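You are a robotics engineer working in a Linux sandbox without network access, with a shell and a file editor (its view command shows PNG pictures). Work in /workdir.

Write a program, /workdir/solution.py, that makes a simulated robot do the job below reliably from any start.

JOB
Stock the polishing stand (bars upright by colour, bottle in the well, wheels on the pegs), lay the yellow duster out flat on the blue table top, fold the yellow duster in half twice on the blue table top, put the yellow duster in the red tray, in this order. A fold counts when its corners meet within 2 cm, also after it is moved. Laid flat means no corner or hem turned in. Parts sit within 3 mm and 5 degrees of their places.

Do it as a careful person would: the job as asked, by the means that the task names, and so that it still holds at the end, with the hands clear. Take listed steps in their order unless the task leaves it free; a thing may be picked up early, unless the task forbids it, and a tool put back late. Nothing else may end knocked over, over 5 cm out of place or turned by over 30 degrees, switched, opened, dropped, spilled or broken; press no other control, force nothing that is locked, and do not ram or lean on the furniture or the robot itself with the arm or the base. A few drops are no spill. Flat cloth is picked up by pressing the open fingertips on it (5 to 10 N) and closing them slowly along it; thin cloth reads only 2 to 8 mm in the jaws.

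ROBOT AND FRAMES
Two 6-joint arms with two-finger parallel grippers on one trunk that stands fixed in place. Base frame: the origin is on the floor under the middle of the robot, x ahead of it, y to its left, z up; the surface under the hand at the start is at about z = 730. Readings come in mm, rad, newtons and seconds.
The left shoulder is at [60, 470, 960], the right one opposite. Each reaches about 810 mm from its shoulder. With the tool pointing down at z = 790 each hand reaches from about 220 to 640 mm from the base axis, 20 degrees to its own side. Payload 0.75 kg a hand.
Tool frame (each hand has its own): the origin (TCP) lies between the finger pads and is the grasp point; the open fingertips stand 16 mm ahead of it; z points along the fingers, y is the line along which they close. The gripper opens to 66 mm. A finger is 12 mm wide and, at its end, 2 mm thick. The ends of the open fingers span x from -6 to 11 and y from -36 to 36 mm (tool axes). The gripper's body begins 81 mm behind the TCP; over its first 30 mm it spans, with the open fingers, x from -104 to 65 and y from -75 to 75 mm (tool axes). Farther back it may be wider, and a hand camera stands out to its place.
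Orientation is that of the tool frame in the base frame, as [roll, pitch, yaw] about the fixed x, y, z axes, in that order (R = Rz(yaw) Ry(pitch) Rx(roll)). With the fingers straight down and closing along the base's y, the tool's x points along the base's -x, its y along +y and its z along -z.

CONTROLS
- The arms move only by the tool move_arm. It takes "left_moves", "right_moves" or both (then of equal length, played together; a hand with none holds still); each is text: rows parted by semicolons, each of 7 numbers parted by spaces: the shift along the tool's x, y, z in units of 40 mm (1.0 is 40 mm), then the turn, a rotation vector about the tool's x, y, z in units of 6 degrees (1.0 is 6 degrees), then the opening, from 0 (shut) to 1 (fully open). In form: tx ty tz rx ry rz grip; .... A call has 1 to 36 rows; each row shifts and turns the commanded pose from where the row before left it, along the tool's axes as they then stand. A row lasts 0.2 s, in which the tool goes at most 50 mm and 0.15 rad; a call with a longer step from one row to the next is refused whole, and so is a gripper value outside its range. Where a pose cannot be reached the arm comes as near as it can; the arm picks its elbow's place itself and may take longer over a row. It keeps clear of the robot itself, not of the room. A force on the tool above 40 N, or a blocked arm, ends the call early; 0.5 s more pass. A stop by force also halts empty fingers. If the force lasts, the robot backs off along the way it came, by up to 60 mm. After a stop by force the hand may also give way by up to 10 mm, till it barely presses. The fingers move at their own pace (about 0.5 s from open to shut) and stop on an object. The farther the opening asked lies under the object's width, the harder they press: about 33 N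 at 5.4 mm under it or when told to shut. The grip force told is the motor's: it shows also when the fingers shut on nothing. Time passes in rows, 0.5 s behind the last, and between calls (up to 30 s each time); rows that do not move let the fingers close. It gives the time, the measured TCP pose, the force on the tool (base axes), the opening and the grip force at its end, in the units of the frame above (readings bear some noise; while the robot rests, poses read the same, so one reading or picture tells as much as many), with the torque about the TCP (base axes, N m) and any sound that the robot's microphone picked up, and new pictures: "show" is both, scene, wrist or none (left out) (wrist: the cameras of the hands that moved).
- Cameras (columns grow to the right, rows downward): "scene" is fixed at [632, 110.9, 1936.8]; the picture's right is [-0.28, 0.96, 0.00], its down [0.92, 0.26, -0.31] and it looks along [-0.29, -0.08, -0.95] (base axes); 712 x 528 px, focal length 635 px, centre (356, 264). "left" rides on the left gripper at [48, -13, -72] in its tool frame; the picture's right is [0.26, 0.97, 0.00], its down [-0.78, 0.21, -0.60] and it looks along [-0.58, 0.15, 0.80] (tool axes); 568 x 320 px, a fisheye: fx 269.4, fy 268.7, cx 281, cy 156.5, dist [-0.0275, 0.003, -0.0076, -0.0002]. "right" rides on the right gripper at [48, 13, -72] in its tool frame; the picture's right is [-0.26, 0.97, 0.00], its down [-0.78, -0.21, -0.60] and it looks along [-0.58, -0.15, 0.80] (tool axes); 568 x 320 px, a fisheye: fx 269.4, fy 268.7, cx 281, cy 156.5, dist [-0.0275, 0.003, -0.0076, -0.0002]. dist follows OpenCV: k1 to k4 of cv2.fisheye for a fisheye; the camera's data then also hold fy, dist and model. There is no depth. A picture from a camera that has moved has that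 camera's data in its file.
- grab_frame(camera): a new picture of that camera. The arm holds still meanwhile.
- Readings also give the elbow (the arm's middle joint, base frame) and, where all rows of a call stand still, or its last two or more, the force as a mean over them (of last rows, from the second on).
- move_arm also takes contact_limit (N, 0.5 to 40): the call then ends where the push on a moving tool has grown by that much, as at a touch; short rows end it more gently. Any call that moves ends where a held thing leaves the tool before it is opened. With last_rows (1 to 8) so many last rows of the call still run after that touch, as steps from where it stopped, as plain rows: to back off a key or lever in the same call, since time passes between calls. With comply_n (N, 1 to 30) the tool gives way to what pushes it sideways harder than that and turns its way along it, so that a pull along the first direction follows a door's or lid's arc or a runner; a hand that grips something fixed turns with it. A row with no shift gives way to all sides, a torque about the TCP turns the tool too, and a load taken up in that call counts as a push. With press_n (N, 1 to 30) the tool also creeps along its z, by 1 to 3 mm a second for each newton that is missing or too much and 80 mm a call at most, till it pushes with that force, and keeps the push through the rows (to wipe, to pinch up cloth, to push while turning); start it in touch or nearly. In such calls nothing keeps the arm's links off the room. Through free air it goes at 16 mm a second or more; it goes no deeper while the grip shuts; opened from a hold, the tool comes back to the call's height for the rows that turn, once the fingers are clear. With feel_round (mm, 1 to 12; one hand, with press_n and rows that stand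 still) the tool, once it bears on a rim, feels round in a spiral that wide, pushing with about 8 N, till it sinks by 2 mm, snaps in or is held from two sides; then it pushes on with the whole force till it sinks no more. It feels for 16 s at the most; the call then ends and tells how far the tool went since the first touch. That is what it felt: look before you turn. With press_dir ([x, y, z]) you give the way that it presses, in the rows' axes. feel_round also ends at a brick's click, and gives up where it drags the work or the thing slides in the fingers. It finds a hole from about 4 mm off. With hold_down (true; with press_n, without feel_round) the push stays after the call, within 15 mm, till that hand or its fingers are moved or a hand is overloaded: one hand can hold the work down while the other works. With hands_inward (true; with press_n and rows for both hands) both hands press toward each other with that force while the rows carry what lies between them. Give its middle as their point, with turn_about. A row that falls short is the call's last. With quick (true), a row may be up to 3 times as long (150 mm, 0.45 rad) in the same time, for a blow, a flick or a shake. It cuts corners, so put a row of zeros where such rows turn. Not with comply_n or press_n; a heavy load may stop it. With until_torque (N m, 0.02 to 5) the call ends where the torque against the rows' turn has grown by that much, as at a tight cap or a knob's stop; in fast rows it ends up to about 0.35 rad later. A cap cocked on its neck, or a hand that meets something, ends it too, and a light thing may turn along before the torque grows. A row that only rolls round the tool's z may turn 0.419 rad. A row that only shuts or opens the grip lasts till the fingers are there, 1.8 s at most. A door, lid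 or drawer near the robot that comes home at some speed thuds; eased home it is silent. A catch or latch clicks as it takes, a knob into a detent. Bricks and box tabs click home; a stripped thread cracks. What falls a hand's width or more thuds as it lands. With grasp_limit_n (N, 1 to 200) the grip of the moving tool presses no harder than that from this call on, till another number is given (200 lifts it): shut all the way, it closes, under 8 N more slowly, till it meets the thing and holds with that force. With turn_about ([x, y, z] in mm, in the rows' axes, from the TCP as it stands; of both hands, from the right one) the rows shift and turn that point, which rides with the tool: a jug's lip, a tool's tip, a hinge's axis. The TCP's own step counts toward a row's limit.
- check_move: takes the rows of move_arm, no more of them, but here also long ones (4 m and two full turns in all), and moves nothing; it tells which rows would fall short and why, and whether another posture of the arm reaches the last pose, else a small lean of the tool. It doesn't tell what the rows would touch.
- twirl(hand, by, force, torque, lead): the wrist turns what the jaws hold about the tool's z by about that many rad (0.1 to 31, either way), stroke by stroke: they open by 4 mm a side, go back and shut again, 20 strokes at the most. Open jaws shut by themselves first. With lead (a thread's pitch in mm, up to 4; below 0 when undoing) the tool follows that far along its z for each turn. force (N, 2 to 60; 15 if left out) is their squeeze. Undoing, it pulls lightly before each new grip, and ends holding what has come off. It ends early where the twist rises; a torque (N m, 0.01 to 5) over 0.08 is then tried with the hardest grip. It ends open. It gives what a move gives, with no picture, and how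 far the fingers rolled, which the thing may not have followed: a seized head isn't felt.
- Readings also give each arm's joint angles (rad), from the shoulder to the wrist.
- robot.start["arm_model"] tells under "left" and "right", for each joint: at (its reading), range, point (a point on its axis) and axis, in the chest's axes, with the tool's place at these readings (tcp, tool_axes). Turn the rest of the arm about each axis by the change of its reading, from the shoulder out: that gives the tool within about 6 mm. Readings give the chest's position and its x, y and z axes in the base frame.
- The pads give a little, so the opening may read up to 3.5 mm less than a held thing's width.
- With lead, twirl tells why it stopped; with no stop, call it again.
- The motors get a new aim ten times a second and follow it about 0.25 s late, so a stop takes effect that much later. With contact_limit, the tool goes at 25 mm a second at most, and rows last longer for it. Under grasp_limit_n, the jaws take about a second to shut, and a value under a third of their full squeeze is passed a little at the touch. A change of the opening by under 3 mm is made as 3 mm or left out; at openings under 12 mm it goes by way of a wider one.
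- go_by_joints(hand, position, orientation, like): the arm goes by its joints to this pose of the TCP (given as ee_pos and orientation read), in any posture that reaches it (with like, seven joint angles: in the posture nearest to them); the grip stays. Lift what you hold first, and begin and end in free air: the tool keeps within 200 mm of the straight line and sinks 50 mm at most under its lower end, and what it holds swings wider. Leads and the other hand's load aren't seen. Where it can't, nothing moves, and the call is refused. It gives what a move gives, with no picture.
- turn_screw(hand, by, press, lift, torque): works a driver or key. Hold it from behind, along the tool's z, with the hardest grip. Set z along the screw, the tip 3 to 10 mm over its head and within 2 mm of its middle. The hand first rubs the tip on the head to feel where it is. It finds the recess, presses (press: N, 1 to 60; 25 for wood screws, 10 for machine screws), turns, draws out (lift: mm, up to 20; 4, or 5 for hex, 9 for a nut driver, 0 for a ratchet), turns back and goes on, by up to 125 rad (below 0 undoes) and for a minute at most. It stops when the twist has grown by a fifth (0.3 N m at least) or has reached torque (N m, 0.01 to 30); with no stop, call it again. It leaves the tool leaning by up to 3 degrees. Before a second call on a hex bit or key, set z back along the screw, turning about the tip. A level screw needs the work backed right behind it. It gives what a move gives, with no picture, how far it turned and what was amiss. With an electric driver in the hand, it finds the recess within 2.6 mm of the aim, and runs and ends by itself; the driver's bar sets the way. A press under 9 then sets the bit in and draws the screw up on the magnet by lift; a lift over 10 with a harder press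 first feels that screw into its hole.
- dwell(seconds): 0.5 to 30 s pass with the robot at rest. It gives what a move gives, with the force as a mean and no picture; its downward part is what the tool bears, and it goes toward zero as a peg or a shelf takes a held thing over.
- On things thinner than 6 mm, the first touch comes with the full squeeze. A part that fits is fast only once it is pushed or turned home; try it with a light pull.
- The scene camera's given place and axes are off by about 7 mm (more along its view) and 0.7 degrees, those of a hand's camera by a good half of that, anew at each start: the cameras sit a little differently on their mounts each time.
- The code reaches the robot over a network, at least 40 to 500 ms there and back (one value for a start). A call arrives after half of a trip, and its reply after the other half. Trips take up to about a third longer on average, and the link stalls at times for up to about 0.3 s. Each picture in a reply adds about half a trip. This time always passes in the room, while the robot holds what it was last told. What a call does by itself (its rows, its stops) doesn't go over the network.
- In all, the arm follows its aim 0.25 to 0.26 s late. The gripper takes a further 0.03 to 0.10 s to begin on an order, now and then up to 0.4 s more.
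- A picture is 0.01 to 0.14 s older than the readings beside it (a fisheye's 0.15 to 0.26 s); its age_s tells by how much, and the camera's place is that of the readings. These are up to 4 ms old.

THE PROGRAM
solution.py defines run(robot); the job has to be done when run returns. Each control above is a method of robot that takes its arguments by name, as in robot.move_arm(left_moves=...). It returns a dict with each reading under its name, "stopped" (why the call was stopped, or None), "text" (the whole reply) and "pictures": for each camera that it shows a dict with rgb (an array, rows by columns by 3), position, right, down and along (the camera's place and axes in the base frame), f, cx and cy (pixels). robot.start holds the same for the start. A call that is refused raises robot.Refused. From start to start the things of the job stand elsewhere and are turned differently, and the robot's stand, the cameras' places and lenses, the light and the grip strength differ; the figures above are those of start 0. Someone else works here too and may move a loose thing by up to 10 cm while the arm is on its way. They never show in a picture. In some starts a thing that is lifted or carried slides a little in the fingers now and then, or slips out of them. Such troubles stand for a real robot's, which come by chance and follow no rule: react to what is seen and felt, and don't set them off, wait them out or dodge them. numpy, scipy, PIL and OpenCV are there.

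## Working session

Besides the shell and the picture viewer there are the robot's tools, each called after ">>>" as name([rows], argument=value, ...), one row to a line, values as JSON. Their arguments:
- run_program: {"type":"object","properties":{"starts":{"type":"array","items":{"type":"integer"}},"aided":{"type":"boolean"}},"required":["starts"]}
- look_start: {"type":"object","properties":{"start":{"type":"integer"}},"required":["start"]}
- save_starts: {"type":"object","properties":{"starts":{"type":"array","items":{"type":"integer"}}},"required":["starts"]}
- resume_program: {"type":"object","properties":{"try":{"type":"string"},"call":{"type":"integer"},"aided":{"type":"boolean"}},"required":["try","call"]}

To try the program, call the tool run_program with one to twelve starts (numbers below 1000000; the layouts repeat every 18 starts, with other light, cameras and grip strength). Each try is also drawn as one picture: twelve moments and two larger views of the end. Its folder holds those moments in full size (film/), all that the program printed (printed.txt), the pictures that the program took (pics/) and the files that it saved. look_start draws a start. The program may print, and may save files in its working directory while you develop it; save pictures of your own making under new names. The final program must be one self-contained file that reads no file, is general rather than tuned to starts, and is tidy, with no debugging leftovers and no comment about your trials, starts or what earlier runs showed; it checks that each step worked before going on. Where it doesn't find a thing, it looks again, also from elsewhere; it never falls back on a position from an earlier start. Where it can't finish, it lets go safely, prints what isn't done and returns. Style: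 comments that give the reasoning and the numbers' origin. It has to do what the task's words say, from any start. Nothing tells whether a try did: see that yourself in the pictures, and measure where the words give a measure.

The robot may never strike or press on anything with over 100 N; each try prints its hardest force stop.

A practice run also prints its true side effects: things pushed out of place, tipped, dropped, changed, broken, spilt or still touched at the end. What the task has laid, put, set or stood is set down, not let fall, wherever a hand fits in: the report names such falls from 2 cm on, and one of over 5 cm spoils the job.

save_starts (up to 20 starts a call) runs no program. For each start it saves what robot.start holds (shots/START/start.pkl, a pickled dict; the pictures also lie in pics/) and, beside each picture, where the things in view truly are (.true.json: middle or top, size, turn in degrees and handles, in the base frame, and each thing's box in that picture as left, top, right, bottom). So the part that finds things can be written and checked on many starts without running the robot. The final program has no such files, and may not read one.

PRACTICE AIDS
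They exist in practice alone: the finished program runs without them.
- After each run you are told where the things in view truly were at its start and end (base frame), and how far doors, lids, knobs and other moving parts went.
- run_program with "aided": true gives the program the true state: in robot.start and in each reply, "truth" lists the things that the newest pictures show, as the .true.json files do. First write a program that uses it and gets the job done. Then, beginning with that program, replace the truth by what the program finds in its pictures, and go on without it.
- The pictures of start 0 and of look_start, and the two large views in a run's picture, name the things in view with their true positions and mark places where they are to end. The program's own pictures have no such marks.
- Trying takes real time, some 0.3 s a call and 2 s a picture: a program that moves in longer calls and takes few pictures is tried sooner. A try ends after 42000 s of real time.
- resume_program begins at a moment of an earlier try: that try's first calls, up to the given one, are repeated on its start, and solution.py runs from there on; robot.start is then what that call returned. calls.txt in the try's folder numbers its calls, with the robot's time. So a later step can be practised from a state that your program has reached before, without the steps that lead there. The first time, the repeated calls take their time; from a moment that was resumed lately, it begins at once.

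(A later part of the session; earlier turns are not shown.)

```bash
cd /workdir && cat src/55_cloth.py src/60_hands.py
```

```text
# ---------------------------------------------------------------- seeing the duster

SIDE = 292.0                            # of the square duster, measured in pictures of it lying flat
STEP = 2.0
BLUNT = 10.0                            # a corner that stays so far inside the square is turned in
SHORTEST_HEM = 85.0                     # on less there is no room for both hands


def cross(a, b):
    return a[..., 0] * b[..., 1] - a[..., 1] * b[..., 0]


def meeting(first, second):
    """Where two lines, a point and a direction each, cross."""
    (a, u), (b, v) = first, second
    return a + u * cross(b - a, v) / (cross(u, v) + 1e-9)


class Corner:
    """A point of the outline with the directions of the two borders that leave it."""

    def __init__(self, point, legs, bow, view):
        self.point, self.legs = point, legs
        self.inward = unit(legs[0] + legs[1])
        self.angle = np.arccos(np.clip(legs[0] @ legs[1], -1, 1))
        # How unlike the duster's own corner it is, whose hems run straight and at a right angle: 1 to 2 for those.
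        self.doubt = abs(self.angle - np.pi / 2) / (10 * DEG) + bow / 2
        # Folds make corners too, but mostly blunt ones, and their bulges are unevenly lit.
        grid = np.array([(a, b, 1) for a in range(5, 50, 3) for b in range(5, 50, 3) if a + b < 62], float)
        shade = np.log(view.colours(view.project(grid @ [[*legs[0], 0], [*legs[1], 0], at(point, 2)]), 0.5)[:, :2].mean(1) + 4)
        uneven = np.std(shade - grid @ np.linalg.lstsq(grid, shade, rcond=None)[0])
        self.chance = 1 / (1 + np.exp(max(0.0, self.angle - np.pi / 2) / (10 * DEG)) * (uneven / 0.06) ** 1.6)

    @property
    def clean(self):
        return self.doubt < 3.3

    def inside(self, depth):
        return self.point + depth * self.inward


class Hem:
    """A straight stretch of the outline from a corner on; a whole one ends at the next corner."""

    def __init__(self, start, end, side, whole, chance=1.0, doubt=0.0):
        self.start, self.end, self.whole, self.chance, self.doubt = start, end, whole, chance, doubt
        self.way, self.length = unit(end - start), norm(end - start)
        self.inward = side * left_of(self.way)


class Cloth:
    """The duster's outline on the table, counterclockwise, with a point every STEP mm."""

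    def __init__(self, view, blob, height):
        self.view = view
        contours = cv2.findContours(blob.astype(np.uint8), cv2.RETR_EXTERNAL, cv2.CHAIN_APPROX_NONE)[0]
        pixels = gaussian_filter1d(max(contours, key=len)[:, 0].astype(float), 1.0, axis=0, mode="wrap")
        pixels = self.on_edge(pixels)
        points = view.lift(pixels, height)[:, :2]
        if cross(points, np.roll(points, -1, 0)).sum() < 0:
            points = points[::-1]
        along = np.r_[0, np.cumsum(norm(points - np.roll(points, -1, 0)))]
        self.outline = np.array([np.interp(np.arange(0, along[-1], STEP), along[:-1], axis) for axis in points.T]).T
        self.area = cross(points, np.roll(points, -1, 0)).sum() / 2
        self.middle = view.lift(mask_pixels(blob).mean(0), height)[:2]
        pixels = view.project(np.c_[self.outline, np.full(len(self.outline), TABLE_Z + height)])
        columns, rows = np.rint(pixels).astype(int).T
        self.free = view.shows(pixels) & grown(view.clear, -3)[rows.clip(0, blob.shape[0] - 1),
                                                               columns.clip(0, blob.shape[1] - 1)]

    def on_edge(self, pixels):
        """Move border pixels to where the colour is half way from yellow to its surroundings."""
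        along = unit(np.roll(pixels, -2, 0) - np.roll(pixels, 2, 0))
        normals, offsets = np.c_[-along[:, 1], along[:, 0]], np.arange(-3, 3.1, 0.5)
        yellow = self.view.colours(pixels[:, None] + offsets[:, None] * normals[:, None]) @ (1.0, 0.3, -1.0)
        change = np.diff(yellow, axis=1) ** 2
        shift = change @ (offsets[1:] - 0.25) / (change.sum(1) + 1e-6)
        return pixels + gaussian_filter1d(shift, 1.0, mode="wrap")[:, None] * normals

    def corners(self):
        """The outline's convex bends, sharpest first."""
        points, span = self.outline, int(30 / STEP)
        back, ahead = unit(np.roll(points, span, 0) - points), unit(np.roll(points, -span, 0) - points)
        angles = np.arctan2(cross(ahead, back), np.sum(ahead * back, 1)) % (2 * np.pi)
        found = []
        for k in np.argsort(angles):
            around = np.arange(k - span, k + span + 1) % len(points)
            if angles[k] > 140 * DEG or angles[around].min() < angles[k] or not self.free[around[5:-5]].all():
                continue
            lines, bow = [], 0.0
            for side in (1, -1):
                leg = (k + side * np.arange(int(8 / STEP), int(60 / STEP))) % len(points)
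                leg = points[leg[self.free[leg]]] if self.free[leg].sum() > 8 else points[leg]
                axes = np.linalg.svd(leg - leg.mean(0))[2]
                lines.append((leg.mean(0), axes[0] * np.sign(axes[0] @ (leg.mean(0) - points[k]))))
                bow = max(bow, np.abs((leg - leg.mean(0)) @ axes[1]).max())
            meet = meeting(*lines)
            blunt = norm(meet - points[k])
            found.append(Corner(meet if blunt < 8 else points[k], (lines[0][1], lines[1][1]), max(bow, blunt / 3), self.view))
        return found

    def hems(self):
        """The straight stretches of the outline that begin at a corner."""
        corners, found = [corner for corner in self.corners() if corner.doubt < 4.5], []
        for corner, side in itertools.product(corners, (1, -1)):
            first = np.argmin(norm(self.outline - corner.point))
            indices = (first + side * np.arange(int((SIDE + 24) / STEP))) % len(self.outline)
            run = self.outline[indices] - corner.point
            for k in range(len(run) - 1, int(SHORTEST_HEM / STEP), -1):
                way, length = unit(run[k]), norm(run[k])
                if (np.abs(cross(run[:k], way)).max() < 4 + length / 30 and way @ corner.legs[side < 0] > np.cos(20 * DEG)
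                        and length > SHORTEST_HEM and self.free[indices[:k]].mean() > 0.8):
                    partners = [other for other in corners if norm(other.point - corner.point - run[k]) < 28
                                and norm(other.point - corner.point) > SIDE - 30]
                    if not partners or partners[0].chance < corner.chance:
                        found.append(Hem(corner.point, corner.point + run[k], side, False, corner.chance, corner.doubt))
                    if partners and side > 0:
                        # A fold across the duster has two square corners as well, so a whole hem is less sure.
                        other = partners[0]
                        chance = np.sort([corner.chance, other.chance]) @ (0.3, 0.7) - 0.15
                        found.append(Hem(corner.point, other.point, side, True, chance, max(corner.doubt, other.doubt)))
                    break
        return found

    def rectangle(self):
        """Corners of the rectangle along whose sides most of the outline runs, counterclockwise."""
        points = self.outline[self.free]
        (x, y), size, angle = cv2.minAreaRect(points.astype(np.float32))

        def misses(v):
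            local = np.abs((points - v[:2]) @ rot_z(v[2])[:2, :2])
            return (local - v[3:]).max(1)

        v = least_squares(misses, [x, y, angle * DEG, size[0] / 2, size[1] / 2], loss="cauchy",
                          f_scale=2.0, x_scale=[1, 1, 0.01, 1, 1]).x
        return v[:2] + (v[3:] * [(1, 1), (-1, 1), (-1, -1), (1, -1)]) @ rot_z(v[2])[:2, :2].T

    def frame(self):
        """That rectangle's middle, the direction of its sides that point away from the robot, and its depth and width."""
        corners = self.rectangle()
        sides = np.roll(corners, -1, 0) - corners
        k = np.argmax(unit(sides)[:, 0])
        return corners.mean(0), unit(sides[k]), norm(sides[[k, k - 1]])

    def end(self, way, width, guess, depth):
        """The middle of the duster's last `depth` mm along `way`, and the direction that this end faces.
        The duster is `width` wide there, with its middle about in line with the point `guess`."""
        points = self.outline[self.free]
        front = (points @ way).max(initial=-1e3)
        points = points[points @ way > front - depth]
        if len(points) * STEP < 0.6 * width:
            raise Lost

        def misses(v):
            local = (points - v[:2]) @ rot_z(angle_of(way) + v[2])[:2, :2]
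            return np.r_[softened(np.maximum(local[:, 0], np.abs(local[:, 1]) - width / 2), 2.0), cross(way, v[:2] - guess) / 20]

        starts = [guess + (front - 3 - guess @ way) * way + aside * left_of(way) for aside in (0, -20, 20)]
        v = min((least_squares(misses, [*start, 0.0], x_scale=[1, 1, 0.01]) for start in starts), key=lambda fit: fit.cost).x
        return v[:2], rot_z(angle_of(way) + v[2])[:2, 0]

    def beyond(self, point, way):
        """By how much the border lies past a point near it, along `way`; 0 if that border is hidden."""
        along, aside = ((self.outline[self.free] - point) @ np.c_[way, left_of(way)]).T
        near = (np.abs(along) < 30) & (np.abs(aside) < 62)
        return np.median(along[near]) if near.sum() > 8 else 0.0

    def chord(self, point, way, half_width=12.0):
        """The middle and the length of the cloth's extent along `way` through a point."""
        offsets = self.outline - point
        along = offsets[np.abs(cross(offsets, way)) < half_width] @ way
        if not along.min(initial=0) < 0 < along.max(initial=0):
            raise Lost
        back, front = np.median(along[along < 0]), np.median(along[along > 0])
        return point + (back + front) / 2 * way, front - back

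    def nearest(self, point):
        return self.outline[np.argmin(norm(self.outline - point))]

    def square(self):
        """Whether the whole square shows, its corners perhaps turned in."""
        return np.abs(sides_of(self.rectangle()) - SIDE).max() < 22

    def quad(self):
        """Where the hems would meet if they ran straight on at each corner of that rectangle."""
        corners, meets = self.rectangle(), []
        for k, corner in enumerate(corners):
            lines = []
            for other in corners[[k - 1, k - 3]]:
                way, offsets = unit(other - corner), self.outline - corner
                along, aside = offsets @ way, cross(way, offsets)
                near = (np.abs(aside) < 25) & (along > 30) & (along < 150)
                fit = least_squares(lambda v: v[0] + v[1] * along[near] / 100 - aside[near], [0, 0], loss="cauchy").x if near.any() else (0, 0)
                lines.append((corner + fit[0] * left_of(way), way + fit[1] / 100 * left_of(way)))
            meets.append(meeting(*lines))
        return np.array(meets)

    def shortfalls(self):
        """How far the outline stays from each of those points."""
        return np.array([norm(self.outline - corner).min() for corner in self.quad()])

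    def sides(self):
        """The hems of that square, less what is turned in at their ends."""
        corners, trims = self.quad(), [1.4 * short * (short > BLUNT) for short in self.shortfalls().clip(0, 35)]
        ways = unit(corners - np.roll(corners, 1, 0))
        return [Hem(corners[k - 1] + trims[k - 1] * ways[k], corners[k] - trims[k] * ways[k], 1, True,
                    1 - 0.6 * (trims[k - 1] > 0) - 0.6 * (trims[k] > 0)) for k in range(4)]

    def flat(self, blunt):
        return (self.area > 0.96 * SIDE ** 2 and np.abs(sides_of(self.rectangle()) - SIDE).max() < 14
                and self.shortfalls().max() < blunt)

    def folded(self, length):
        """Whether the outline is a neat rectangle, half the duster's side by `length`. A fold's bend takes up to 5 mm,
        and layers that miss each other by 2 cm add 1 cm or more."""
        size = np.sort(self.frame()[2])
        excess = size - (SIDE / 2, length)
        return -11 < excess.min() and excess.max() < 10 and self.area > 0.93 * size.prod() and self.shortfalls().max() < 18


def sides_of(corners):
    return norm(corners - np.roll(corners, -1, 0))


def cloth_in(view, height=2.0):
    """The duster as a picture shows it, taken to lie so high over the table; None if it doesn't show."""
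    # The arms are known only roughly by their poses. Better, all that is neither duster nor table hides something.
    known, view.clear = view.clear, np.ones_like(view.clear)
    yellow, (u, v) = view.painted("yellow"), (view.chroma - view.reference).transpose(2, 0, 1)
    view.clear = known | grown(grown(yellow | (v - u > -0.2) & (view.light > 22), 2), -2)
    found = blobs(grown(grown(yellow, 2), -2), 300)
    return Cloth(view, found[0], height) if found else None
# ---------------------------------------------------------------- pinching and carrying cloth

PINCH = np.array([TIP_X, 0.0, TIP])     # where the fingertips meet, in the tool frame
SPAN = 36.0                             # the opening with which a pinch begins; from less the cloth slips out
PRESS = 6.0                             # N; with the joints' friction the fingertips then press about 9
TILTS = np.arange(-24, 79, 3) * DEG
# Corner points of what the hand has within the box of its body: bracket, rails, camera, wrist and fingers.
HAND_SHAPE = np.vstack([box_points(-104, 0, -42, 42, -111, -81), box_points(-28, 28, -75, 75, -111, -81),
                        box_points(30, 72, -34, 34, -110, -61), box_points(-45, 45, -45, 45, -260, -140),
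                        box_points(-2, 9, -20, 20, TIP, TIP)])


class Lost(Exception):
    """A hand did not get the duster, or no longer has it."""


def tips_at(point, heading, lean=0.0, pitch=0.0, roll=0.0):
    """A hand with its fingertips at a point, and the ridge in its jaws along `heading`. The fingers swing from
    straight down by `lean` along the ridge, which leaves the jaws level, and then by `pitch` to its left."""
    R = rot(pitch * rot_z(heading)[:, 0]) @ hand_turn(heading, lean) @ rot_z(-roll)
    return Pose(point - R @ PINCH, R)


def reaching(arm, point, heading, least=-np.inf, roll=0.0):
    """Such poses for each of the TILTS in the arm's plane, with no less lean than `least`."""
    off = bearing(arm, point) - heading
    leans = np.maximum(least, np.arcsin(np.sin(TILTS) * np.cos(off)))
    pitches = np.arctan(np.tan(TILTS) * np.sin(off))
    return [tips_at(point, heading, lean, pitch, roll) for lean, pitch in zip(leans, pitches)]


def least_lean(apart):
    """Hands that face each other have to lean apart by so much, or their brackets meet."""
    return min(36 * DEG, (255 - apart) * 0.22 * DEG)


def tips(arm):
    return arm.pose(PINCH)


def holding(arm):
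    return 0.8 < arm.width < 16         # empty jaws read 0, a pinch of the duster 2 and more


def closing(span, step):
    """Openings, one for each row, that shut the jaws slowly. They take no small steps under 12 mm."""
    return np.r_[np.linspace(span, 13, int(span / step) - 1)[1:], 0, 0]


def angle_of(way):
    return np.arctan2(way[1], way[0])


def left_of(way):
    return np.array([-way[1], way[0]])


def bearing(arm, point):
    """The heading from the shoulder to a point: leaning this way lengthens the reach most."""
    return angle_of(point[:2] - arm.shoulder[:2])


def heading_of(pose):
    """The heading that a hand has when it is set upright by the shortest turn."""
    axis = np.cross(pose.R[:, 2], -UP)
    return angle_of(-rot(unit(axis) * np.arctan2(norm(axis), -pose.R[2, 2])) @ pose.R[:, 0])


def hands_gaps(lefts, rights):
    """The gap between the hands for each pair of these poses: the widest slab that fits between them."""
    yaw = angle_of(lefts[0](PINCH) - rights[0](PINCH))
    normals = np.array([(rot_z(yaw + turn * DEG) @ rot_y(tilt * DEG))[:, 0]
                        for turn in (-30, 0, 30) for tilt in range(-45, 46, 15)]).T
    left, right = (np.array([pose(HAND_SHAPE) for pose in poses]) @ normals for poses in (lefts, rights))
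    return (left.min(1)[:, None] - right.max(1)).max(2)


def forearm_gap(arm, pose, other):
    """How near the other hand, at its pose, is to the axis of this arm's forearm."""
    return norm(np.linspace(*arm.joints_at(arm.solve(pose)), 12)[:, None] - other(HAND_BODY)).min()


def paced(stations, speed):
    """One row of numbers for each row of a move through these stations."""
    lengths = np.r_[0, np.cumsum(norm(np.diff(stations, axis=0)) + 1e-3)]
    marks = lengths[-1] * np.r_[0, eased(lengths[-1] / speed)]
    return np.array([np.interp(marks, lengths, column) for column in np.transpose(stations)]).T


def flinging(end, way, start, run, length):
    """The points, one for each row, at which the fingertips fling out what hangs `length` below them, and lay it down.

    Let straight down, its lower end would as likely turn under as not. So the hands go along `way` for half of its
    swing, from `start` to `run` beyond the `end`, and drop as it whips out ahead of them. Then they draw it back, slowly
    lest it slide on. The numbers are those that opened the worst curled ends in a model of a hanging chain.
    """
    low = 0.54 * length
    swing = [(start, length + 40), (0.47 * start + 0.53 * run, length + 22), (run, length + 40), (run - 32, min(length, low + 122))]
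    drag = paced([(run - 46, low), (0.56 * (run - 46), 0.8 * low), (0.24 * (run - 46), 0.45 * low), (8, 24), (0, 9)], 28)
    return [at(end + step * way, height) for step, height in [*swing, *drag]]


class Pincher(Stocker):
    rolls = None                        # by how much each hand, as it pinched, was turned from facing the other

    def carried(self, arm, options, quick_rows):
        """A path through one of each row's poses: it tilts the hand as little and as smoothly as the reach and
        the things around allow. The first row of `options` is where the hand stands."""
        offs = np.array([rotvec(arm.pose.R @ pose.R.T) for pose in options[0]])
        first = np.argmin(norm(offs))
        columns, body = self.obstacles(), hand_points(8)
        change, calm_rows = np.abs(TILTS - TILTS[:, None]), len(options) - 1 - quick_rows
        totals, rows, choices, joints = 9 * change[first], [], [], []
        for k, poses in enumerate(options[1:], 1):
            askew = rot(offs[first] * max(0.0, 1 - k / max(12, 0.6 * calm_rows)))     # what the hand is turned otherwise goes out on the way
            rows.append([Pose(pose(PINCH) - askew @ pose.R @ PINCH, askew @ pose.R) for pose in poses])
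            joints.append(np.array([arm.solve(pose) for pose in rows[-1]]))
            rooms = np.minimum(joints[-1] - arm.low, arm.high - joints[-1]).min(1)
            gaps = np.array([min(columns.clearance(pose(body)), pose(HAND_BODY)[:, 2].min() - TABLE_Z) for pose in rows[-1]])
            steps = change + 99 * (change > (7 if k <= calm_rows else 19) * DEG)
            if k > calm_rows:           # a joint turns 0.4 rad in a row; for more, the row lasts longer
                steps = steps + 20 * (np.abs(joints[-1][:, None] - joints[-2]).max(2) - 0.36).clip(0)
            choices.append((totals + steps).argmin(1))
            totals = (totals + steps).min(1) + 0.3 * np.abs(TILTS) + 100 * (0.05 - rooms).clip(0) + 0.3 * (15 - gaps).clip(0)
        path, k = [], totals.argmin()
        for poses, choice in zip(rows[::-1], choices[::-1]):
            path.insert(0, poses[k])
            k = choice[k]
        gap, room = min(columns.clearance(pose(body)) for pose in path), min(arm.room(pose) for pose in path)  # dbg
        if gap < 8 or room < 0: note("CARRY TIGHT", arm.name, gap, room)  # dbg
        return path

    def carry(self, arm, points, heading=None, speed=22.0, fling=()):
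        """Take the fingertips through the points, and then through those of a `fling`, one in each row.
        By the last of the former the hand is turned to `heading`, or else in line with the arm."""
        points = paced([tips(arm), *points], speed)
        near, far = bearing(arm, points[0]), bearing(arm, points[-1])
        headings = np.linspace(near + wrap(heading_of(arm.pose) - near),
                               far + (0.0 if heading is None else wrap(heading - far)), len(points))
        rows = [*zip(points, headings), *((point, headings[-1]) for point in fling)]
        self.bear({arm: self.carried(arm, [reaching(arm, *row) for row in rows], len(fling))}, len(fling))

    def carry_both(self, middles, apart, speed=22.0, toe=0.0, fling=(), yaw=0.0):
        """The same for the middle between both hands' fingertips. By the second point the hands are so far apart
        and side by side, facing `yaw`. With `toe` they turn the ends of what they hold away from the robot."""
        left, right = tips(self.left), tips(self.right)
        undone = np.maximum(0.0, 1 - np.arange(len(middles) + 1) / 2)
        yaws, spans = yaw + undone * wrap(angle_of(left - right) - np.pi / 2 - yaw), apart + undone * (norm(left - right) - apart)
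        stations = [*paced(np.c_[[(left + right) / 2, *middles], 200 * yaws, spans], speed),     # a turn counts 200 mm a rad
                    *((*point, 0.0, apart) for point in fling)]
        paths = {arm: self.carried(arm, [
            reaching(arm, (x, y, z) + side * span / 2 * rot_z(turn / 200)[:, 1], turn / 200 - side * np.pi / 2,
                     least_lean(span), self.rolls[arm.name] - side * toe) for x, y, z, turn, span in stations], len(fling))
            for arm, side in zip(self.arms, (1, -1))}
        gap = min(hands_gaps([a], [b]).min() for a, b in zip(*paths.values()))  # dbg
        if gap < 10: note("HANDS TIGHT", gap)  # dbg
        self.bear(paths, len(fling))

    def bear(self, paths, quick_rows=0):
        """Play paths, their last rows in a quick call, and make sure that the hands still hold."""
        count = len(next(iter(paths.values()))) - quick_rows
        for part, options in [(slice(count), {})] + [(slice(count, None), {"quick": True})] * (quick_rows > 0):
            if self.play({arm: path[part] for arm, path in paths.items()}, **options):
                raise Lost
            self.check_hold(*paths)

    def check_hold(self, *arms):
        if not all(holding(arm) for arm in arms):
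            raise Lost

    def pinch_options(self, arm, spot, along, turns, span):
        """(cost, pose) for the ways to pinch at a spot, with the ridge turned from the direction `along` by
        one of `turns`. Upright and unturned is best."""
        columns, points, ahead = self.obstacles(), hand_points(span), bearing(arm, spot)
        options = []
        for turn, flip in itertools.product(np.multiply(turns, DEG), (0, np.pi)):
            heading = angle_of(along) + turn + flip
            off = abs(wrap(heading - ahead))
            for lean in np.arange(-36, 37, 6) * DEG if off < 150 * DEG else ():
                pose = tips_at(at(spot, 0), heading, lean)
                if min(arm.room(pose), arm.room(hovering(pose, 75))) > 0.02:
                    gap = min(columns.clearance(pose(points)), columns.clearance(hovering(pose, 75)(points)))
                    if gap > 4:
                        options.append((1.5 * abs(lean) + lean ** 2 + abs(turn) + 0.25 * off - min(gap, 20) / 20, pose))
        return options

    def pinch_pose(self, arm, spot, along, turns=(0,), span=SPAN):
        """The best of those poses, or None."""
        options = self.pinch_options(arm, spot, along, turns, span)
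        return min(options, key=lambda option: option[0], default=(0, None))[1]

    def best_pair(self, lefts, rights):
        """Of both hands' options, the cheapest pair (cost, left pose, right pose) that leaves room between the
        hands, and with which the wrists can turn till the hands are side by side; or None."""
        if not lefts or not rights:
            return None
        turn = wrap(np.pi / 2 - angle_of(lefts[0][1](PINCH) - rights[0][1](PINCH)))
        costs = [np.array([cost + 99 * (abs(wrap(heading_of(pose) - bearing(arm, pose.p)) + turn) > 145 * DEG)
                           for cost, pose in options]) for arm, options in zip(self.arms, (lefts, rights))]
        lefts, rights = ([pose for _, pose in options] for options in (lefts, rights))
        totals = costs[0][:, None] + costs[1] + 99 * (hands_gaps(lefts, rights) < 15) + abs(turn) / 2
        for i, k in zip(*np.unravel_index(totals.argsort(axis=None), totals.shape)):
            if totals[i, k] > 50 or abs(turn) > 112 * DEG:
                return None
            # Closer than 65 mm the robot takes the arms to meet.
            if min(forearm_gap(self.left, lefts[i], rights[k]), forearm_gap(self.right, rights[k], lefts[i])) > 70:
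                return totals[i, k], lefts[i], rights[k]
        return None

    def pinch_both(self, left, right, span=SPAN, together=False):
        """Pinch at both poses, the nearer one first, since the other arm reaches over it. Returns their distance.

        Closing `together`, both hands press before either draws the duster out of shape.
        """
        facing = angle_of(left(PINCH) - right(PINCH))
        self.rolls = {"left": heading_of(left) - facing - np.pi, "right": heading_of(right) - facing}
        for arm, pose in sorted(zip(self.arms, (left, right)), key=lambda pair: pair[1].p[0]):
            if together:
                self.touch(arm, pose, span, PRESS)
            else:
                self.pinch(arm, pose, span)
        if together:
            widths = closing(span, 5)
            if self.hold_still({arm: widths for arm in self.arms}, len(widths), grasp_limit_n=200):
                self.hold_still({arm: 0 for arm in self.arms}, 2)       # the ridge shifting in the jaws can stop them
            note("pinched both", self.left.width, self.right.width)
            self.check_hold(*self.arms)
        return norm(tips(self.left) - tips(self.right))

    def touch(self, arm, pose, span, force):
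        """Come down on the table at a pose, the fingers `span` apart."""
        if pose is None:
            raise Lost
        self.fly(arm, hovering(pose, 75), opening=span)
        self.go(arm, hovering(pose, 18), speed=15)
        self.play({arm: [pose.raised(9)]})
        self.press(arm, force, 8)
        note("pressed", arm.name, tips(arm), arm.pose.p - pose.p, arm.force, "heading", heading_of(pose) / DEG, "lean", np.arccos(min(1, -pose.R[2, 2])) / DEG)

    def stroke(self, arm, path, widths, force):
        """Go through a path on the table while the fingertips keep pressing."""
        self.play({arm: path}, {arm: widths}, pressing=True, press_n=force, press_dir=list(arm.aim_R.T @ -UP), grasp_limit_n=200)

    def pinch(self, arm, pose, span=SPAN):
        """Press the open fingertips on the table at a pose and close them."""
        self.touch(arm, pose, span, PRESS)
        widths = closing(span, 6)
        self.stroke(arm, [arm.pose] * len(widths), widths, PRESS)
        note("pinched", arm.name, arm.pose.p - pose.p, arm.force, arm.width)
        self.check_hold(arm)

    def let_go(self, *arms):
        self.hold_still({arm: 24.0 for arm in arms}, 2)
        self.play({arm: line(arm.pose, hovering(arm.pose, FLIGHT), 15) for arm in arms})
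```

```bash
cd /workdir && cat src/70_duster.py; cat dev/debug.py dev/main_g.py b.sh build.py
```

```text
# ---------------------------------------------------------------- spreading the duster
#
# The duster keeps a crease wherever it is bent back sharply. So a corner that may be turned in is never
# pinched, and the piece in the jaws, which can't turn over, always goes in front when the duster is laid.

X, Y = np.eye(2)
# A hem is pinched with one finger on the bare table, so that no strip is left over that could turn under.
HEM_DEPTH, HEM_END = SPAN / 2 - 3.5, 15.0
HANG = SIDE - 14                        # of the duster below two such pinches
TRAIL = SIDE * 2 ** 0.5 - 28            # and below one such pinch
LAYER = 2.5                             # the duster's thickness
LONG_GRIP = 185.0                       # hands farther apart than this lean little, and hold most of a hem
OPEN_SHARE = 0.72                       # a duster that covers more of its area can't be lying double
TOE = 15 * DEG                          # bows the hanging duster so that its lower corners point away from the robot


class Spreader(Pincher):
    true_hem = X                        # the direction from the hem that the last lay left free, into the duster
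    moves_left = 90                     # it takes about ten to spread it, but luck varies widely

    @property
    def lane(self):
        """From where to where along y the table is free between stand and tray."""
        return self.stand(box_points(*STAND_BOX))[:, 1].max(), self.tray(TRAY)[:, 1].min()

    @property
    def bed(self):
        """The middle of the duster's place: in that lane, as near as platform and table allow."""
        near = max(PLATFORM_X + 84, self.table.p[0] - TABLE_HALF[0] + 20)
        # The right arm runs out of reach when the table stands far to the left, so keep to the stand's side.
        return np.array([near + SIDE / 2, min(self.lane[0] + SIDE / 2 + 34, np.mean(self.lane))])

    @property
    def farthest(self):
        """How far ahead the fingertips may go, for the rails on the wall."""
        return self.table.p[0] + TABLE_HALF[0] - 46

    def duster(self, height=2.0):
        """The duster's outline in a new picture from above."""
        for _ in range(3):
            view = self.look()
            cloth = cloth_in(view, height)
            if cloth:
                self.find_tray(view)
                return cloth
        raise Lost

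    def within_reach(self, middle, apart, toe=0.0):
        """Whether both hands, side by side, can hold the duster so far apart about this point."""
        columns, body = self.obstacles(), hand_points(8)
        return all(any(arm.room(pose) > 0.08 and columns.clearance(pose(body)) > 10 and pose(HAND_BODY)[:, 2].min() > TABLE_Z + 15
                       for pose in reaching(arm, middle + side * apart / 2 * np.r_[Y, 0], -side * np.pi / 2,
                                            least_lean(apart), self.rolls[arm.name] - side * toe))
                   for arm, side in zip(self.arms, (1, -1)))

    def hem_grip(self, cloth, hem, exact, deeper=0.0, away=False):
        """Both hands' poses as far apart on a hem as they can get, or None. With the hands side by side the
        hem faces the robot, or else `away` from it. An `exact` grip has both corners with the ridges along the hem."""
        stations = [HEM_END, hem.length - HEM_END]
        if not exact:
            stations += [station for trim in (20, 45, 70) for station in (HEM_END + trim, hem.length - HEM_END - trim)
                         if hem.length - trim > LONG_GRIP + 2 * HEM_END]
        options, grips = {}, []
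        for arm, station in itertools.product(self.arms, stations):
            at_corner = station < 30 or hem.whole and station > hem.length - 30
            spot = cloth.nearest(hem.start + station * hem.way) + (HEM_DEPTH + deeper) * hem.inward
            turns = (-10, 0, 10) if exact else (-10, 0, 10, 80, 90, 100) if at_corner else (-20, -10, 0, 10, 20, 70, 90, 110)
            options[arm, station] = self.pinch_options(arm, spot, hem.way, turns, SPAN)
        for left, right in itertools.permutations(stations, 2):
            if (abs(left - right) > min(LONG_GRIP, hem.length - 2 * HEM_END - 1)
                    and (cross(hem.inward, hem.way) * (left - right) < 0) == away):
                pair = self.best_pair(options[self.left, left], options[self.right, right])
                if pair:
                    grips.append((pair[0] - abs(left - right) / 20, *pair[1:]))
        return min(grips, key=lambda grip: grip[0])[1:] if grips else None

    def take_hem(self, hem, grip):
        """Pinch a hem. Returns how far apart to hold the hands, the y for their middle that keeps the duster
        in its lane, and how long it hangs."""
        note("HEM", hem.start, hem.end, hem.chance, hem.doubt)
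        apart = self.pinch_both(*grip) - 5
        spare = max(0.0, SIDE - 2 * HEM_END - apart)        # of the held hem, beyond the second hand
        corner_right = norm(tips(self.right)[:2] - hem.start) < hem.length / 2
        self.true_hem = X if spare > 0.8 * SIDE or hem.whole else Y if corner_right else -Y
        return apart, self.bed[1] - spare * (0.45 if corner_right else 0.0), np.hypot(HANG, 0.7 * spare)

    def fling(self, points, apart, toe=0.0):
        """Lift what both hands hold to the first of the points, take it through the others and let go."""
        here, start = (tips(self.left) + tips(self.right))[:2] / 2, points[0]
        via = at((2 * here + start[:2]) / 3, 0.5 * (start[2] - TABLE_Z))
        self.carry_both([via, start - 45 * UP, start], apart, toe=toe, fling=points[1:])
        self.let_go(*self.arms)

    def lay_back(self, hem, grip):
        """Take the duster by a hem that faces the robot, and lay it on its place from the far edge to the near one."""
        apart, y, length = self.take_hem(hem, grip)
        end, toe = np.array([self.bed[0] - SIDE / 2 + 30, y]), TOE * (apart > LONG_GRIP)
        run = min(265.0, self.farthest - 70 - end[0])
        while run > 200 and not self.within_reach(at(end + run * X, length + 40), apart, toe):
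            run -= 5
        note("run", run, apart)
        self.fling(flinging(end, X, run - 230, run, length), apart, toe)

    def lay_forward(self, hem, grip, away):
        """Take the duster by a hem and lay it so that the opposite hem lies before the robot.

        If the held hem faces the robot, this turns the duster over, and that hem is laid back on top of it.
        """
        apart, y, length = self.take_hem(hem, grip)
        end = np.array([self.bed[0] + SIDE / 2, y])
        start = max(0.0, end[0] - self.farthest + 30)
        while start < 80 and not self.within_reach(at(end - start * X, length + 40), apart):
            start += 5
        points = flinging(end, -X, start, 205, length)
        limit = end[0] - (0 if away else 95)
        while len(points) > 5 and not (points[-1][0] <= limit and self.within_reach(points[-1], apart)
                                       and self.within_reach(at(points[-1], 14), apart) | (not away)):
            points.pop()
        x, height = points[-1][0], points[-1][2] - TABLE_Z
        rest = [(x, 14)] if away else [(x, 0.7 * height), (x - 20, 0.4 * height), (x - 55, 26), (x - 80, 13)]
        note("run", start, apart, x, height)
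        if height > 14:
            points += list(paced([points[-1], *(at((x, y), height) for x, height in rest)], 24))[1:]
        self.true_hem = X
        self.fling(points, apart)

    def facing(self, cloth, hem):
        """The turn, and the place for the duster's middle, that bring a hem before both hands; or None."""
        angle = -angle_of(hem.inward)
        outline, ends = ((points - cloth.middle) @ rot_z(angle)[:2, :2].T for points in (cloth.outline, np.array([hem.start, hem.end])))
        near = self.bed[0] - SIDE / 2 + 8 if hem.length > LONG_GRIP else PLATFORM_X + 135     # close hands lean apart
        goal = np.array([min(near - ends[0, 0], self.farthest + 10 - outline[:, 0].max()), self.lane[0] + 28 - outline[:, 1].min()])
        reach = norm(goal + ends - self.right.shoulder[:2]).min()
        fits = goal[1] + outline[:, 1].max() < self.lane[1] + 10 and reach < 665 and abs(angle) < 75 * DEG    # more crumples it
        return (angle, goal) if fits and (abs(angle) > 10 * DEG or norm(goal - cloth.middle) > 12) else None

    def slide(self, cloth, angle, goal):
        """Press both open fingertips on the duster's middle, and turn and shift it on the table."""
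        arm, parts = self.left, eased(max(abs(angle) / 0.1, norm(goal - cloth.middle) / 8))
        heading = bearing(arm, (goal + cloth.middle) / 2) - angle / 2
        for lean in np.arange(0, 37, 9) * DEG:
            path = [tips_at(at(cloth.middle + part * (goal - cloth.middle), 0), heading + part * angle, lean) for part in [0, *parts]]
            if min(arm.room(pose) for pose in [hovering(path[0], 75), *path]) > 0.02:
                break
        note("SLIDE", angle / DEG, cloth.middle, goal)
        self.touch(arm, path[0], FULL_OPEN, 4)
        self.stroke(arm, [pose.raised(tips(arm)[2] - TABLE_Z) for pose in path[1:]], FULL_OPEN, 4)
        self.go(arm, hovering(arm.pose, FLIGHT), speed=15)
        self.true_hem = X

    def trail(self, cloth, deeper, repeats):
        """Hang the duster from one of its tips, which untangles it, and lay it out from there."""
        # It folds most easily along its threads, and those run with the hems.
        places = [(-corner.inward, [(corner.point + (HEM_END + deeper) * leg + (HEM_DEPTH + deeper) * unit(other - other @ leg * leg), leg)
                                    if corner.angle > 70 * DEG else (corner.inside(28 + deeper), leg)
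                                    for leg, other in itertools.permutations(corner.legs)])
                  for corner in sorted(cloth.corners(), key=lambda corner: -corner.chance)]
        skip = max(0, repeats - 1) % 3          # taken by the same tip again, it falls the same way
        places = places[skip:] + places[:skip]
        for arm, (out, spots) in itertools.product(self.arms, places + [(X, [(cloth.middle, X), (cloth.middle, Y)])]):
            options = [option for spot, way in spots for option in self.pinch_options(arm, spot, way, (-10, 0, 10), SPAN + deeper)]
            if options:
                break
        # The tip is to go in front, and the wrist has to be able to turn it there.
        turn = self.trail_course() - angle_of(out)
        pose = min(options, key=lambda option: option[0] + abs(wrap(heading_of(option[1]) + turn + 45 * DEG)), default=(0, None))[1]
        self.pinch(arm, pose, SPAN + deeper)
        if arm is self.left:
            self.lay_trail(-45 * DEG + np.clip(wrap(heading_of(pose) + turn + 45 * DEG), -0.8, 0.8))
        else:                           # only fetch it
            self.carry(arm, [tips(arm) + 380 * UP, at(self.bed - (60, 60), 380)])

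    def trail_course(self):
        return max(42 * DEG, np.arccos(min(1.0, (self.farthest - 75 - PLATFORM_X - 130) / TRAIL)))

    def lay_trail(self, heading):
        """Lay what the left hand holds from the near right to the far left. What hangs lowest is always one of
        the duster's own corners, and that comes to lie before both hands."""
        arm, way = self.left, rot_z(self.trail_course())[:2, 0]
        end = np.array([PLATFORM_X + 130, self.bed[1] - 145]) + TRAIL * way
        start, *points = flinging(end, -way, TRAIL - 240, TRAIL - 10, TRAIL + 15)
        self.carry(arm, [at(tips(arm), max(200, tips(arm)[2] - TABLE_Z)), start - 40 * UP, start], heading, fling=points)
        self.let_go(arm)
        self.true_hem = X

    def pinning(self, point, level, way, width, step):
        """The pose with one fingertip at a point and the other `width` away along `way`, lower by `step`.
        Without that step the hand has the axes `level`."""
        R = rot(np.arctan(step / max(width, 25)) * np.cross(UP, np.r_[way, 0])) @ level
        return Pose(point - R @ PINCH + R[:, 1] * np.sign(R[:2, 1] @ way) * width / 2, R)

    def unroll(self, spot, way, lead, thickness, turns=(0, -15, 15)):
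        """Set the shut jaws down `lead` mm before a spot and slide them there. Then one fingertip pins the duster,
        and the other, a layer higher, strokes on along `way`."""
        options = [(*option, arm) for arm in self.arms
                   for option in self.pinch_options(arm, spot + 33 * way, left_of(way), turns, FULL_OPEN)]
        for _, level, arm in sorted(options, key=lambda option: option[0]):
            along = unit(level.R[:2, 1]) * np.sign(level.R[:2, 1] @ way)
            pin = spot + 25 * (way - along)
            first, last = (self.pinning(at(point, thickness), level.R, along, 0, -LAYER) for point in (pin - lead * along, pin))
            if min(arm.room(first), arm.room(hovering(first, 75))) > 0.02:
                self.park(self.other(arm))
                self.fly(arm, hovering(first, 75), opening=0)
                self.go(arm, first.raised(4), last.raised(4), speed=10)
                self.press(arm, 4, 4 + thickness)
                pin, widths = tips(arm), np.linspace(13, FULL_OPEN, 11)
                self.stroke(arm, [self.pinning(pin, level.R, along, width, -LAYER) for width in widths], widths, 4)
                note("unroll", arm.name, pin - (0, 0, 730), tips(arm) - pin)
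                self.go(arm, hovering(arm.pose, FLIGHT), speed=15)
                return
        note("unroll out of reach")

    def iron(self, cloth, corners):
        """Open corners that are turned onto the duster."""
        middle = cloth.quad().mean(0)
        for corner in corners:
            out, short = unit(corner - middle), norm(cloth.nearest(corner) - corner)
            note("IRON", corner, short)
            # The corner's tip lies twice as far in as its fold.
            self.unroll(corner - (2 * short + 15) * out, out, 0, LAYER, range(-45, 46, 15))

    def put_down(self, arm):
        """Lay what one hand holds on the duster's place, clear of stand and tray, and let go."""
        end = self.bed - (SIDE / 2 - 30, 95)
        try:
            if holding(arm) and tips(arm)[2] > TABLE_Z + 60:
                if arm is self.left:
                    return self.lay_trail(None)
                self.carry(arm, [at(end + step * X, height) for step, height in ((190, 300), (120, 220), (20, 60), (0, 12))],
                           heading_of(arm.pose))
        except Lost:
            pass
        self.let_go(arm)

    def release(self):
        """Put down whatever the hands hold, and take them out of the picture. The left has more reach and goes last."""
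        if holding(self.left) and self.right.width < 16:
            self.let_go(self.right)
            self.park(self.right)
        for arm in sorted(self.arms, key=holding):
            if arm.width < 16:
                self.put_down(arm)
            self.park(arm)

    def likely_hems(self, cloth, last, sheet):
        """The hems worth pinching after the lay `last`, the most promising first."""
        opened = cloth.area > OPEN_SHARE * SIDE ** 2
        # Where that lay should have left a true hem, it may look less like one.
        trust = {"O": 0.6, "F": 0.6, "W": 0.2}.get(last, 0.0)
        # If the duster has come out short, the hem that was held is the one that lies turned in.
        suspect = opened and last in ("W", "L") and not (sheet and cloth.frame()[2][0] > SIDE - 8)

        def merit(hem):
            place = -1 if suspect and hem.inward[0] > 0.7 else hem.inward @ (self.true_hem * (not suspect, 1))
            return 2 * place + 4 * hem.chance + 3 * hem.whole + min(hem.length, SIDE - 10) / 12 - max(hem.doubt, 2.5)

        # On an open duster any long hem is a better bet than to begin anew.
        hems = [hem for hem in (cloth.sides() if sheet else cloth.hems()) if opened and hem.length > LONG_GRIP
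                or hem.chance + trust * (hem.inward @ self.true_hem > 0.5) > 0.58]
        return sorted(hems, key=merit, reverse=True)

    def next_move(self, cloth, done):
        """A letter for the move that the duster needs next, and that move. `done` has the letters so far:
        Trail, Walk along a part of a hem, Lay by a whole hem, Forward, Over, Iron, Rotate, and ! where one failed."""
        failures, share = done[-6:].count("!"), cloth.area / SIDE ** 2
        lays = "".join(letter for letter in done.split("T")[-1] if letter in "WLFO")
        opened, turned, deeper = share > OPEN_SHARE, lays.endswith(("O", "F")), 3.0 * (failures % 3)
        anew = "T", lambda: self.trail(cloth, 2 * deeper, done[len(done.rstrip("T!")):].count("T"))
        # A duster that lies double passes for a smaller one, and a lay by its corners only clamps the layers.
        doubled = lays.endswith("LL") and not opened
        if not (done or opened) or doubled or len(lays) + failures >= (14 if opened or turned else 7 if share > 0.6 else 4):
            return anew
        sheet = share > 0.85 and cloth.square()
        if (sheet or turned) and not done.endswith("I"):
            corners = [corner for corner, short in zip(cloth.quad(), cloth.shortfalls())
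                       if BLUNT <= short < 45 and (sheet or corner[0] < cloth.middle[0])]
            if corners:
                return "I", lambda: self.iron(cloth, corners)
        # A corner that ironing hasn't opened is turned under. If a fling doesn't free it, it has to come on top.
        since = done.replace("O", "T").split("T")[-1]
        over = sheet and since.count("LI") + since.count("WI") > 1
        hems = self.likely_hems(cloth, lays[-1:], sheet)
        for hem in hems:
            for away, exact in itertools.product((False, True), (True, False) if hem.whole else (False,)):
                if away and not (hem.whole or opened and hem.length > LONG_GRIP + 2 * HEM_END):
                    continue
                grip = self.hem_grip(cloth, hem, exact, deeper, away)
                if grip and (away or over):
                    return "F" if away else "O", lambda: self.lay_forward(hem, grip, away)
                if grip:
                    return "L" if hem.whole else "W", lambda: self.lay_back(hem, grip)
                if hem.whole and not exact and hem.inward[0] > 0.8 and not done.endswith("R") and self.facing(cloth, hem):
                    return "R", lambda: self.slide(cloth, *self.facing(cloth, hem))
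        for hem in hems if "R" not in done[-2:] else ():
            if self.facing(cloth, hem):
                return "R", lambda: self.slide(cloth, *self.facing(cloth, hem))
        return anew

    def spread(self):
        """Lay the duster out flat. Returns its outline.

        Trailed, it shows a corner with a stretch of its hems. Held there and at a point of one hem, it hangs
        with that corner's other hem free, and so that shows whole when it is laid. By that it is laid out.
        """
        done = ""
        while self.moves_left > 0:
            self.moves_left -= 1
            try:
                cloth = self.duster()
                cloth_truth(self, "SPREAD?")
                note("RECT", cloth.frame()[2], cloth.shortfalls(), cloth.area ** .5, [(round(float(k.doubt), 1), round(float(k.chance), 1)) for k in cloth.corners() if k.doubt < 4.5], [(round(h.length), h.whole) for h in cloth.hems()])
                self.done = done  # dbg
                checkpoint(self)
                # A corner that has been ironed open stands up a little, and so looks shorter.
                if cloth.flat(BLUNT + 4 * done.endswith("I")):
                    note("FLAT")
                    return cloth
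                letter, move = self.next_move(cloth, done)
                done += letter
                note("DOING", done)
                move()
            except Lost:
                done += "!"
                note("LOST", done, [l.split(", in ")[1] for l in traceback.format_exc().split("\n") if ", in " in l][1:])
            self.release()
        raise Failed("the duster could not be laid out flat")
import pickle, time, traceback
np.set_printoptions(suppress=True, precision=1, linewidth=220)
_OUT = open('out.txt', 'w')
_STATE = {'n': 0, 't': 0, 'log': [], 'w0': time.time()}
def note(*words):
    print('[%d %.0fs %.0fw]' % (_STATE['n'], _STATE['t'], time.time() - _STATE['w0']), *[('%.2f' % w if isinstance(w, float) else w) for w in words], file=_OUT, flush=True)
class Spy:
    def __init__(s, robot): s.r = robot; s.start = robot.start; s.Refused = robot.Refused; s.truth = robot.start.get('truth')
    def __getattr__(s, name):
        def call(**k):
            r = getattr(s.r, name)(**k); _STATE['n'] += 1; _STATE['t'] = r.get('time', _STATE['t'])
            if r.get('truth'): s.truth = r['truth']
            s.last = r
            if r.get('stopped'): note('STOP', r['stopped'][:70])
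            ex = [l for l in r['text'].split('\n') if not l.startswith(('time', 'left_', 'right_', 'chest', 'left joints', 'right joints', 'taken', 'stopped', 'stops so far'))]
            if ex: note('TEXT', ' / '.join(ex)[:200])
            return r
        return call
_look = World.look
def _spy_look(self, arm=None):
    v = _look(self, arm)
    d = dict(rgb=v.rgb.astype(np.uint8), lens=v.lens.__dict__, p=v.pose.p, R=v.pose.R, clear=np.packbits(v.clear), ref=v.reference, name=arm.name if arm else 'scene',
             truth=getattr(self.robot, 'truth', None), hands={a.name: (a.pose.p, a.pose.R, a.width) for a in self.arms}, given={k: self.given[k] + self.errors[k] for k in ('stand', 'table') if k in self.given})
    pickle.dump(d, open('v%03d.pkl' % _STATE['n'], 'wb'))
    v.number = _STATE['n']
    return v
World.look = _spy_look
def save_world(w, f='world.pkl'):
    pickle.dump(dict(errors=w.errors, given={k: (v.p, v.R) if isinstance(v, Pose) else v for k, v in w.given.items()}, refs=w.references), open(f, 'wb'))
class _P(pickle.Pickler):
    def persistent_id(s, o):
        if isinstance(o, Pose): return ('Pose', o.p, o.R)
        if isinstance(o, Part): return ('Part', o.colour, o.pose.p, o.pose.R)
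        if isinstance(o, Arm): return ('Arm', o.name)
        if isinstance(o, (View, Matches, Spy)): return ('none',)
        return None
def checkpoint(w, tag=''):
    note('CHECKPOINT', tag)
    d = {k: v for k, v in w.__dict__.items() if k not in ('robot', 'sightings', 'left', 'right', 'arms')}
    _P(open('ck%03d.pkl' % _STATE['n'], 'wb')).dump(dict(w=d, arms={a.name: a.__dict__ for a in w.arms}, n=_STATE['n'], truth=w.robot.truth))
def restore(cls, robot, path):
    w = cls.__new__(cls); w.robot = Spy(robot); w.left = Arm.__new__(Arm); w.right = Arm.__new__(Arm); w.arms = (w.left, w.right); w.sightings = []
    class U(pickle.Unpickler):
        def persistent_load(s, i): return Pose(i[1], i[2]) if i[0] == 'Pose' else getattr(w, i[1]) if i[0] == 'Arm' else Part(i[1], Pose(i[2], i[3])) if i[0] == 'Part' else None
    d = U(open(path, 'rb')).load(); w.__dict__.update(d['w'])
    for k, v in d['arms'].items(): getattr(w, k).__dict__.update(v)
    _STATE['n'] = d['n']
    if not w.robot.truth: w.robot.truth = d['truth']
    return w
def resumed(robot):
    """The checkpoint, of those named in dev/resume.txt, that fits the state in which this run begins."""
    if robot.start['time'] < 0.5: return None
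    class U(pickle.Unpickler):
        def persistent_load(s, i): return i
    def miss(path):
        d = U(open(path, 'rb')).load()
        return sum(norm(d['arms'][n]['read_pose'][1] - robot.start[n + '_ee_pos']) for n in ('left', 'right'))
    paths = ['/workdir/runs/' + l.strip() for l in open('/workdir/dev/resume.txt') if l.strip()]
    best = min(paths, key=miss); note('resumed', best, miss(best))
    return best
def true(w, name): return [t for t in (w.robot.truth or []) if t['name'] == name]
def cloth_truth(w, tag=''):
    if tag in ('tent', 'sheet', 'laid') or tag.endswith('!'): w.look()
    t = true(w, 'yellow duster')
    if not t: note(tag, 'no cloth truth'); return None
    c = np.array(t[0]['own_corners']); c[:, 2] -= 730
    note(tag, 'CLOTH', c.astype(int).tolist(), 'top', t[0]['top_z'] - 730, 'open', t[0].get('lies_open'))
    return c
def report(w, tag, cloth, ok=None):
    t = true(w, 'yellow duster'); m, ahead, size = cloth.frame()
    words = [np.round(size), 'short %d' % cloth.shortfalls().max(), 'fill %.3f' % (cloth.area / size.prod()), round(angle_of(ahead) / DEG), ok]
    if t:
        t = t[0]; c = np.array(t['own_corners']) - (0, 0, 730)
        local = np.c_[(c[:, :2] - m) @ np.array([ahead, left_of(ahead)]).T, c[:, 2]]
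        gaps = [(round(norm(c[i] - c[j])), round(norm((c[i] - c[j])[:2]))) for i in range(4) for j in range(i) if norm(c[i] - c[j]) < 120]
        words = [np.round(local).astype(int).tolist(), 'top', round(t['top_z'] - 730), 'GAP', gaps if len(gaps) < 3 else np.max(gaps, 0)] + words
    note('=', tag, *words); checkpoint(w)
    if ok is not None and PEEK:
        for side in (1, -1) if size.max() > 200 else (-1,):
            spy_corner(w, m - (size[0] / 2 - 15) * ahead + side * (size[1] / 2 - 15) * left_of(ahead))
        w.park()
PEEK = False
import resource
PEEK = True
def run(robot):
    path = resumed(robot)
    w = restore(Folder, robot, path) if path else Folder(Spy(robot))
    try:
        if not path:
            w.calibrate(); w.find_tray(w.look()); note('STOCKED', see_to_stand(w)); checkpoint(w)
        note('bed', w.bed, 'RSS', resource.getrusage(0).ru_maxrss // 1024)
        w.moves_left = 22
        note('DUSTER', see_to_duster(w))
        note('STAND', see_to_stand(w), 'RSS', resource.getrusage(0).ru_maxrss // 1024)
    except Exception:
        note(traceback.format_exc())
#!/bin/sh
cat dev/exp.py dev/folds.py dev/$1.py > /tmp/main.py && python3 build.py /tmp/main.py
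import sys,glob,re
parts=sorted(glob.glob('/workdir/src/*.py'))
txt='\n\n'.join(open(p).read().strip('\n')+'\n' for p in parts)
open('/workdir/dev/lib.py','w').write(txt)
if len(sys.argv)>1:
    txt+='\n\n'+open('/workdir/dev/debug.py').read()+'\n\n'+open(sys.argv[1]).read()
else:
    txt='\n'.join(l for l in txt.split('\n') if not (l.endswith('# dbg') or re.match(r'\s*(note|cloth_truth|checkpoint|spy_corner)\(',l)))
    compile(txt,'solution','exec')
open('/workdir/solution.py','w').write(txt)
```

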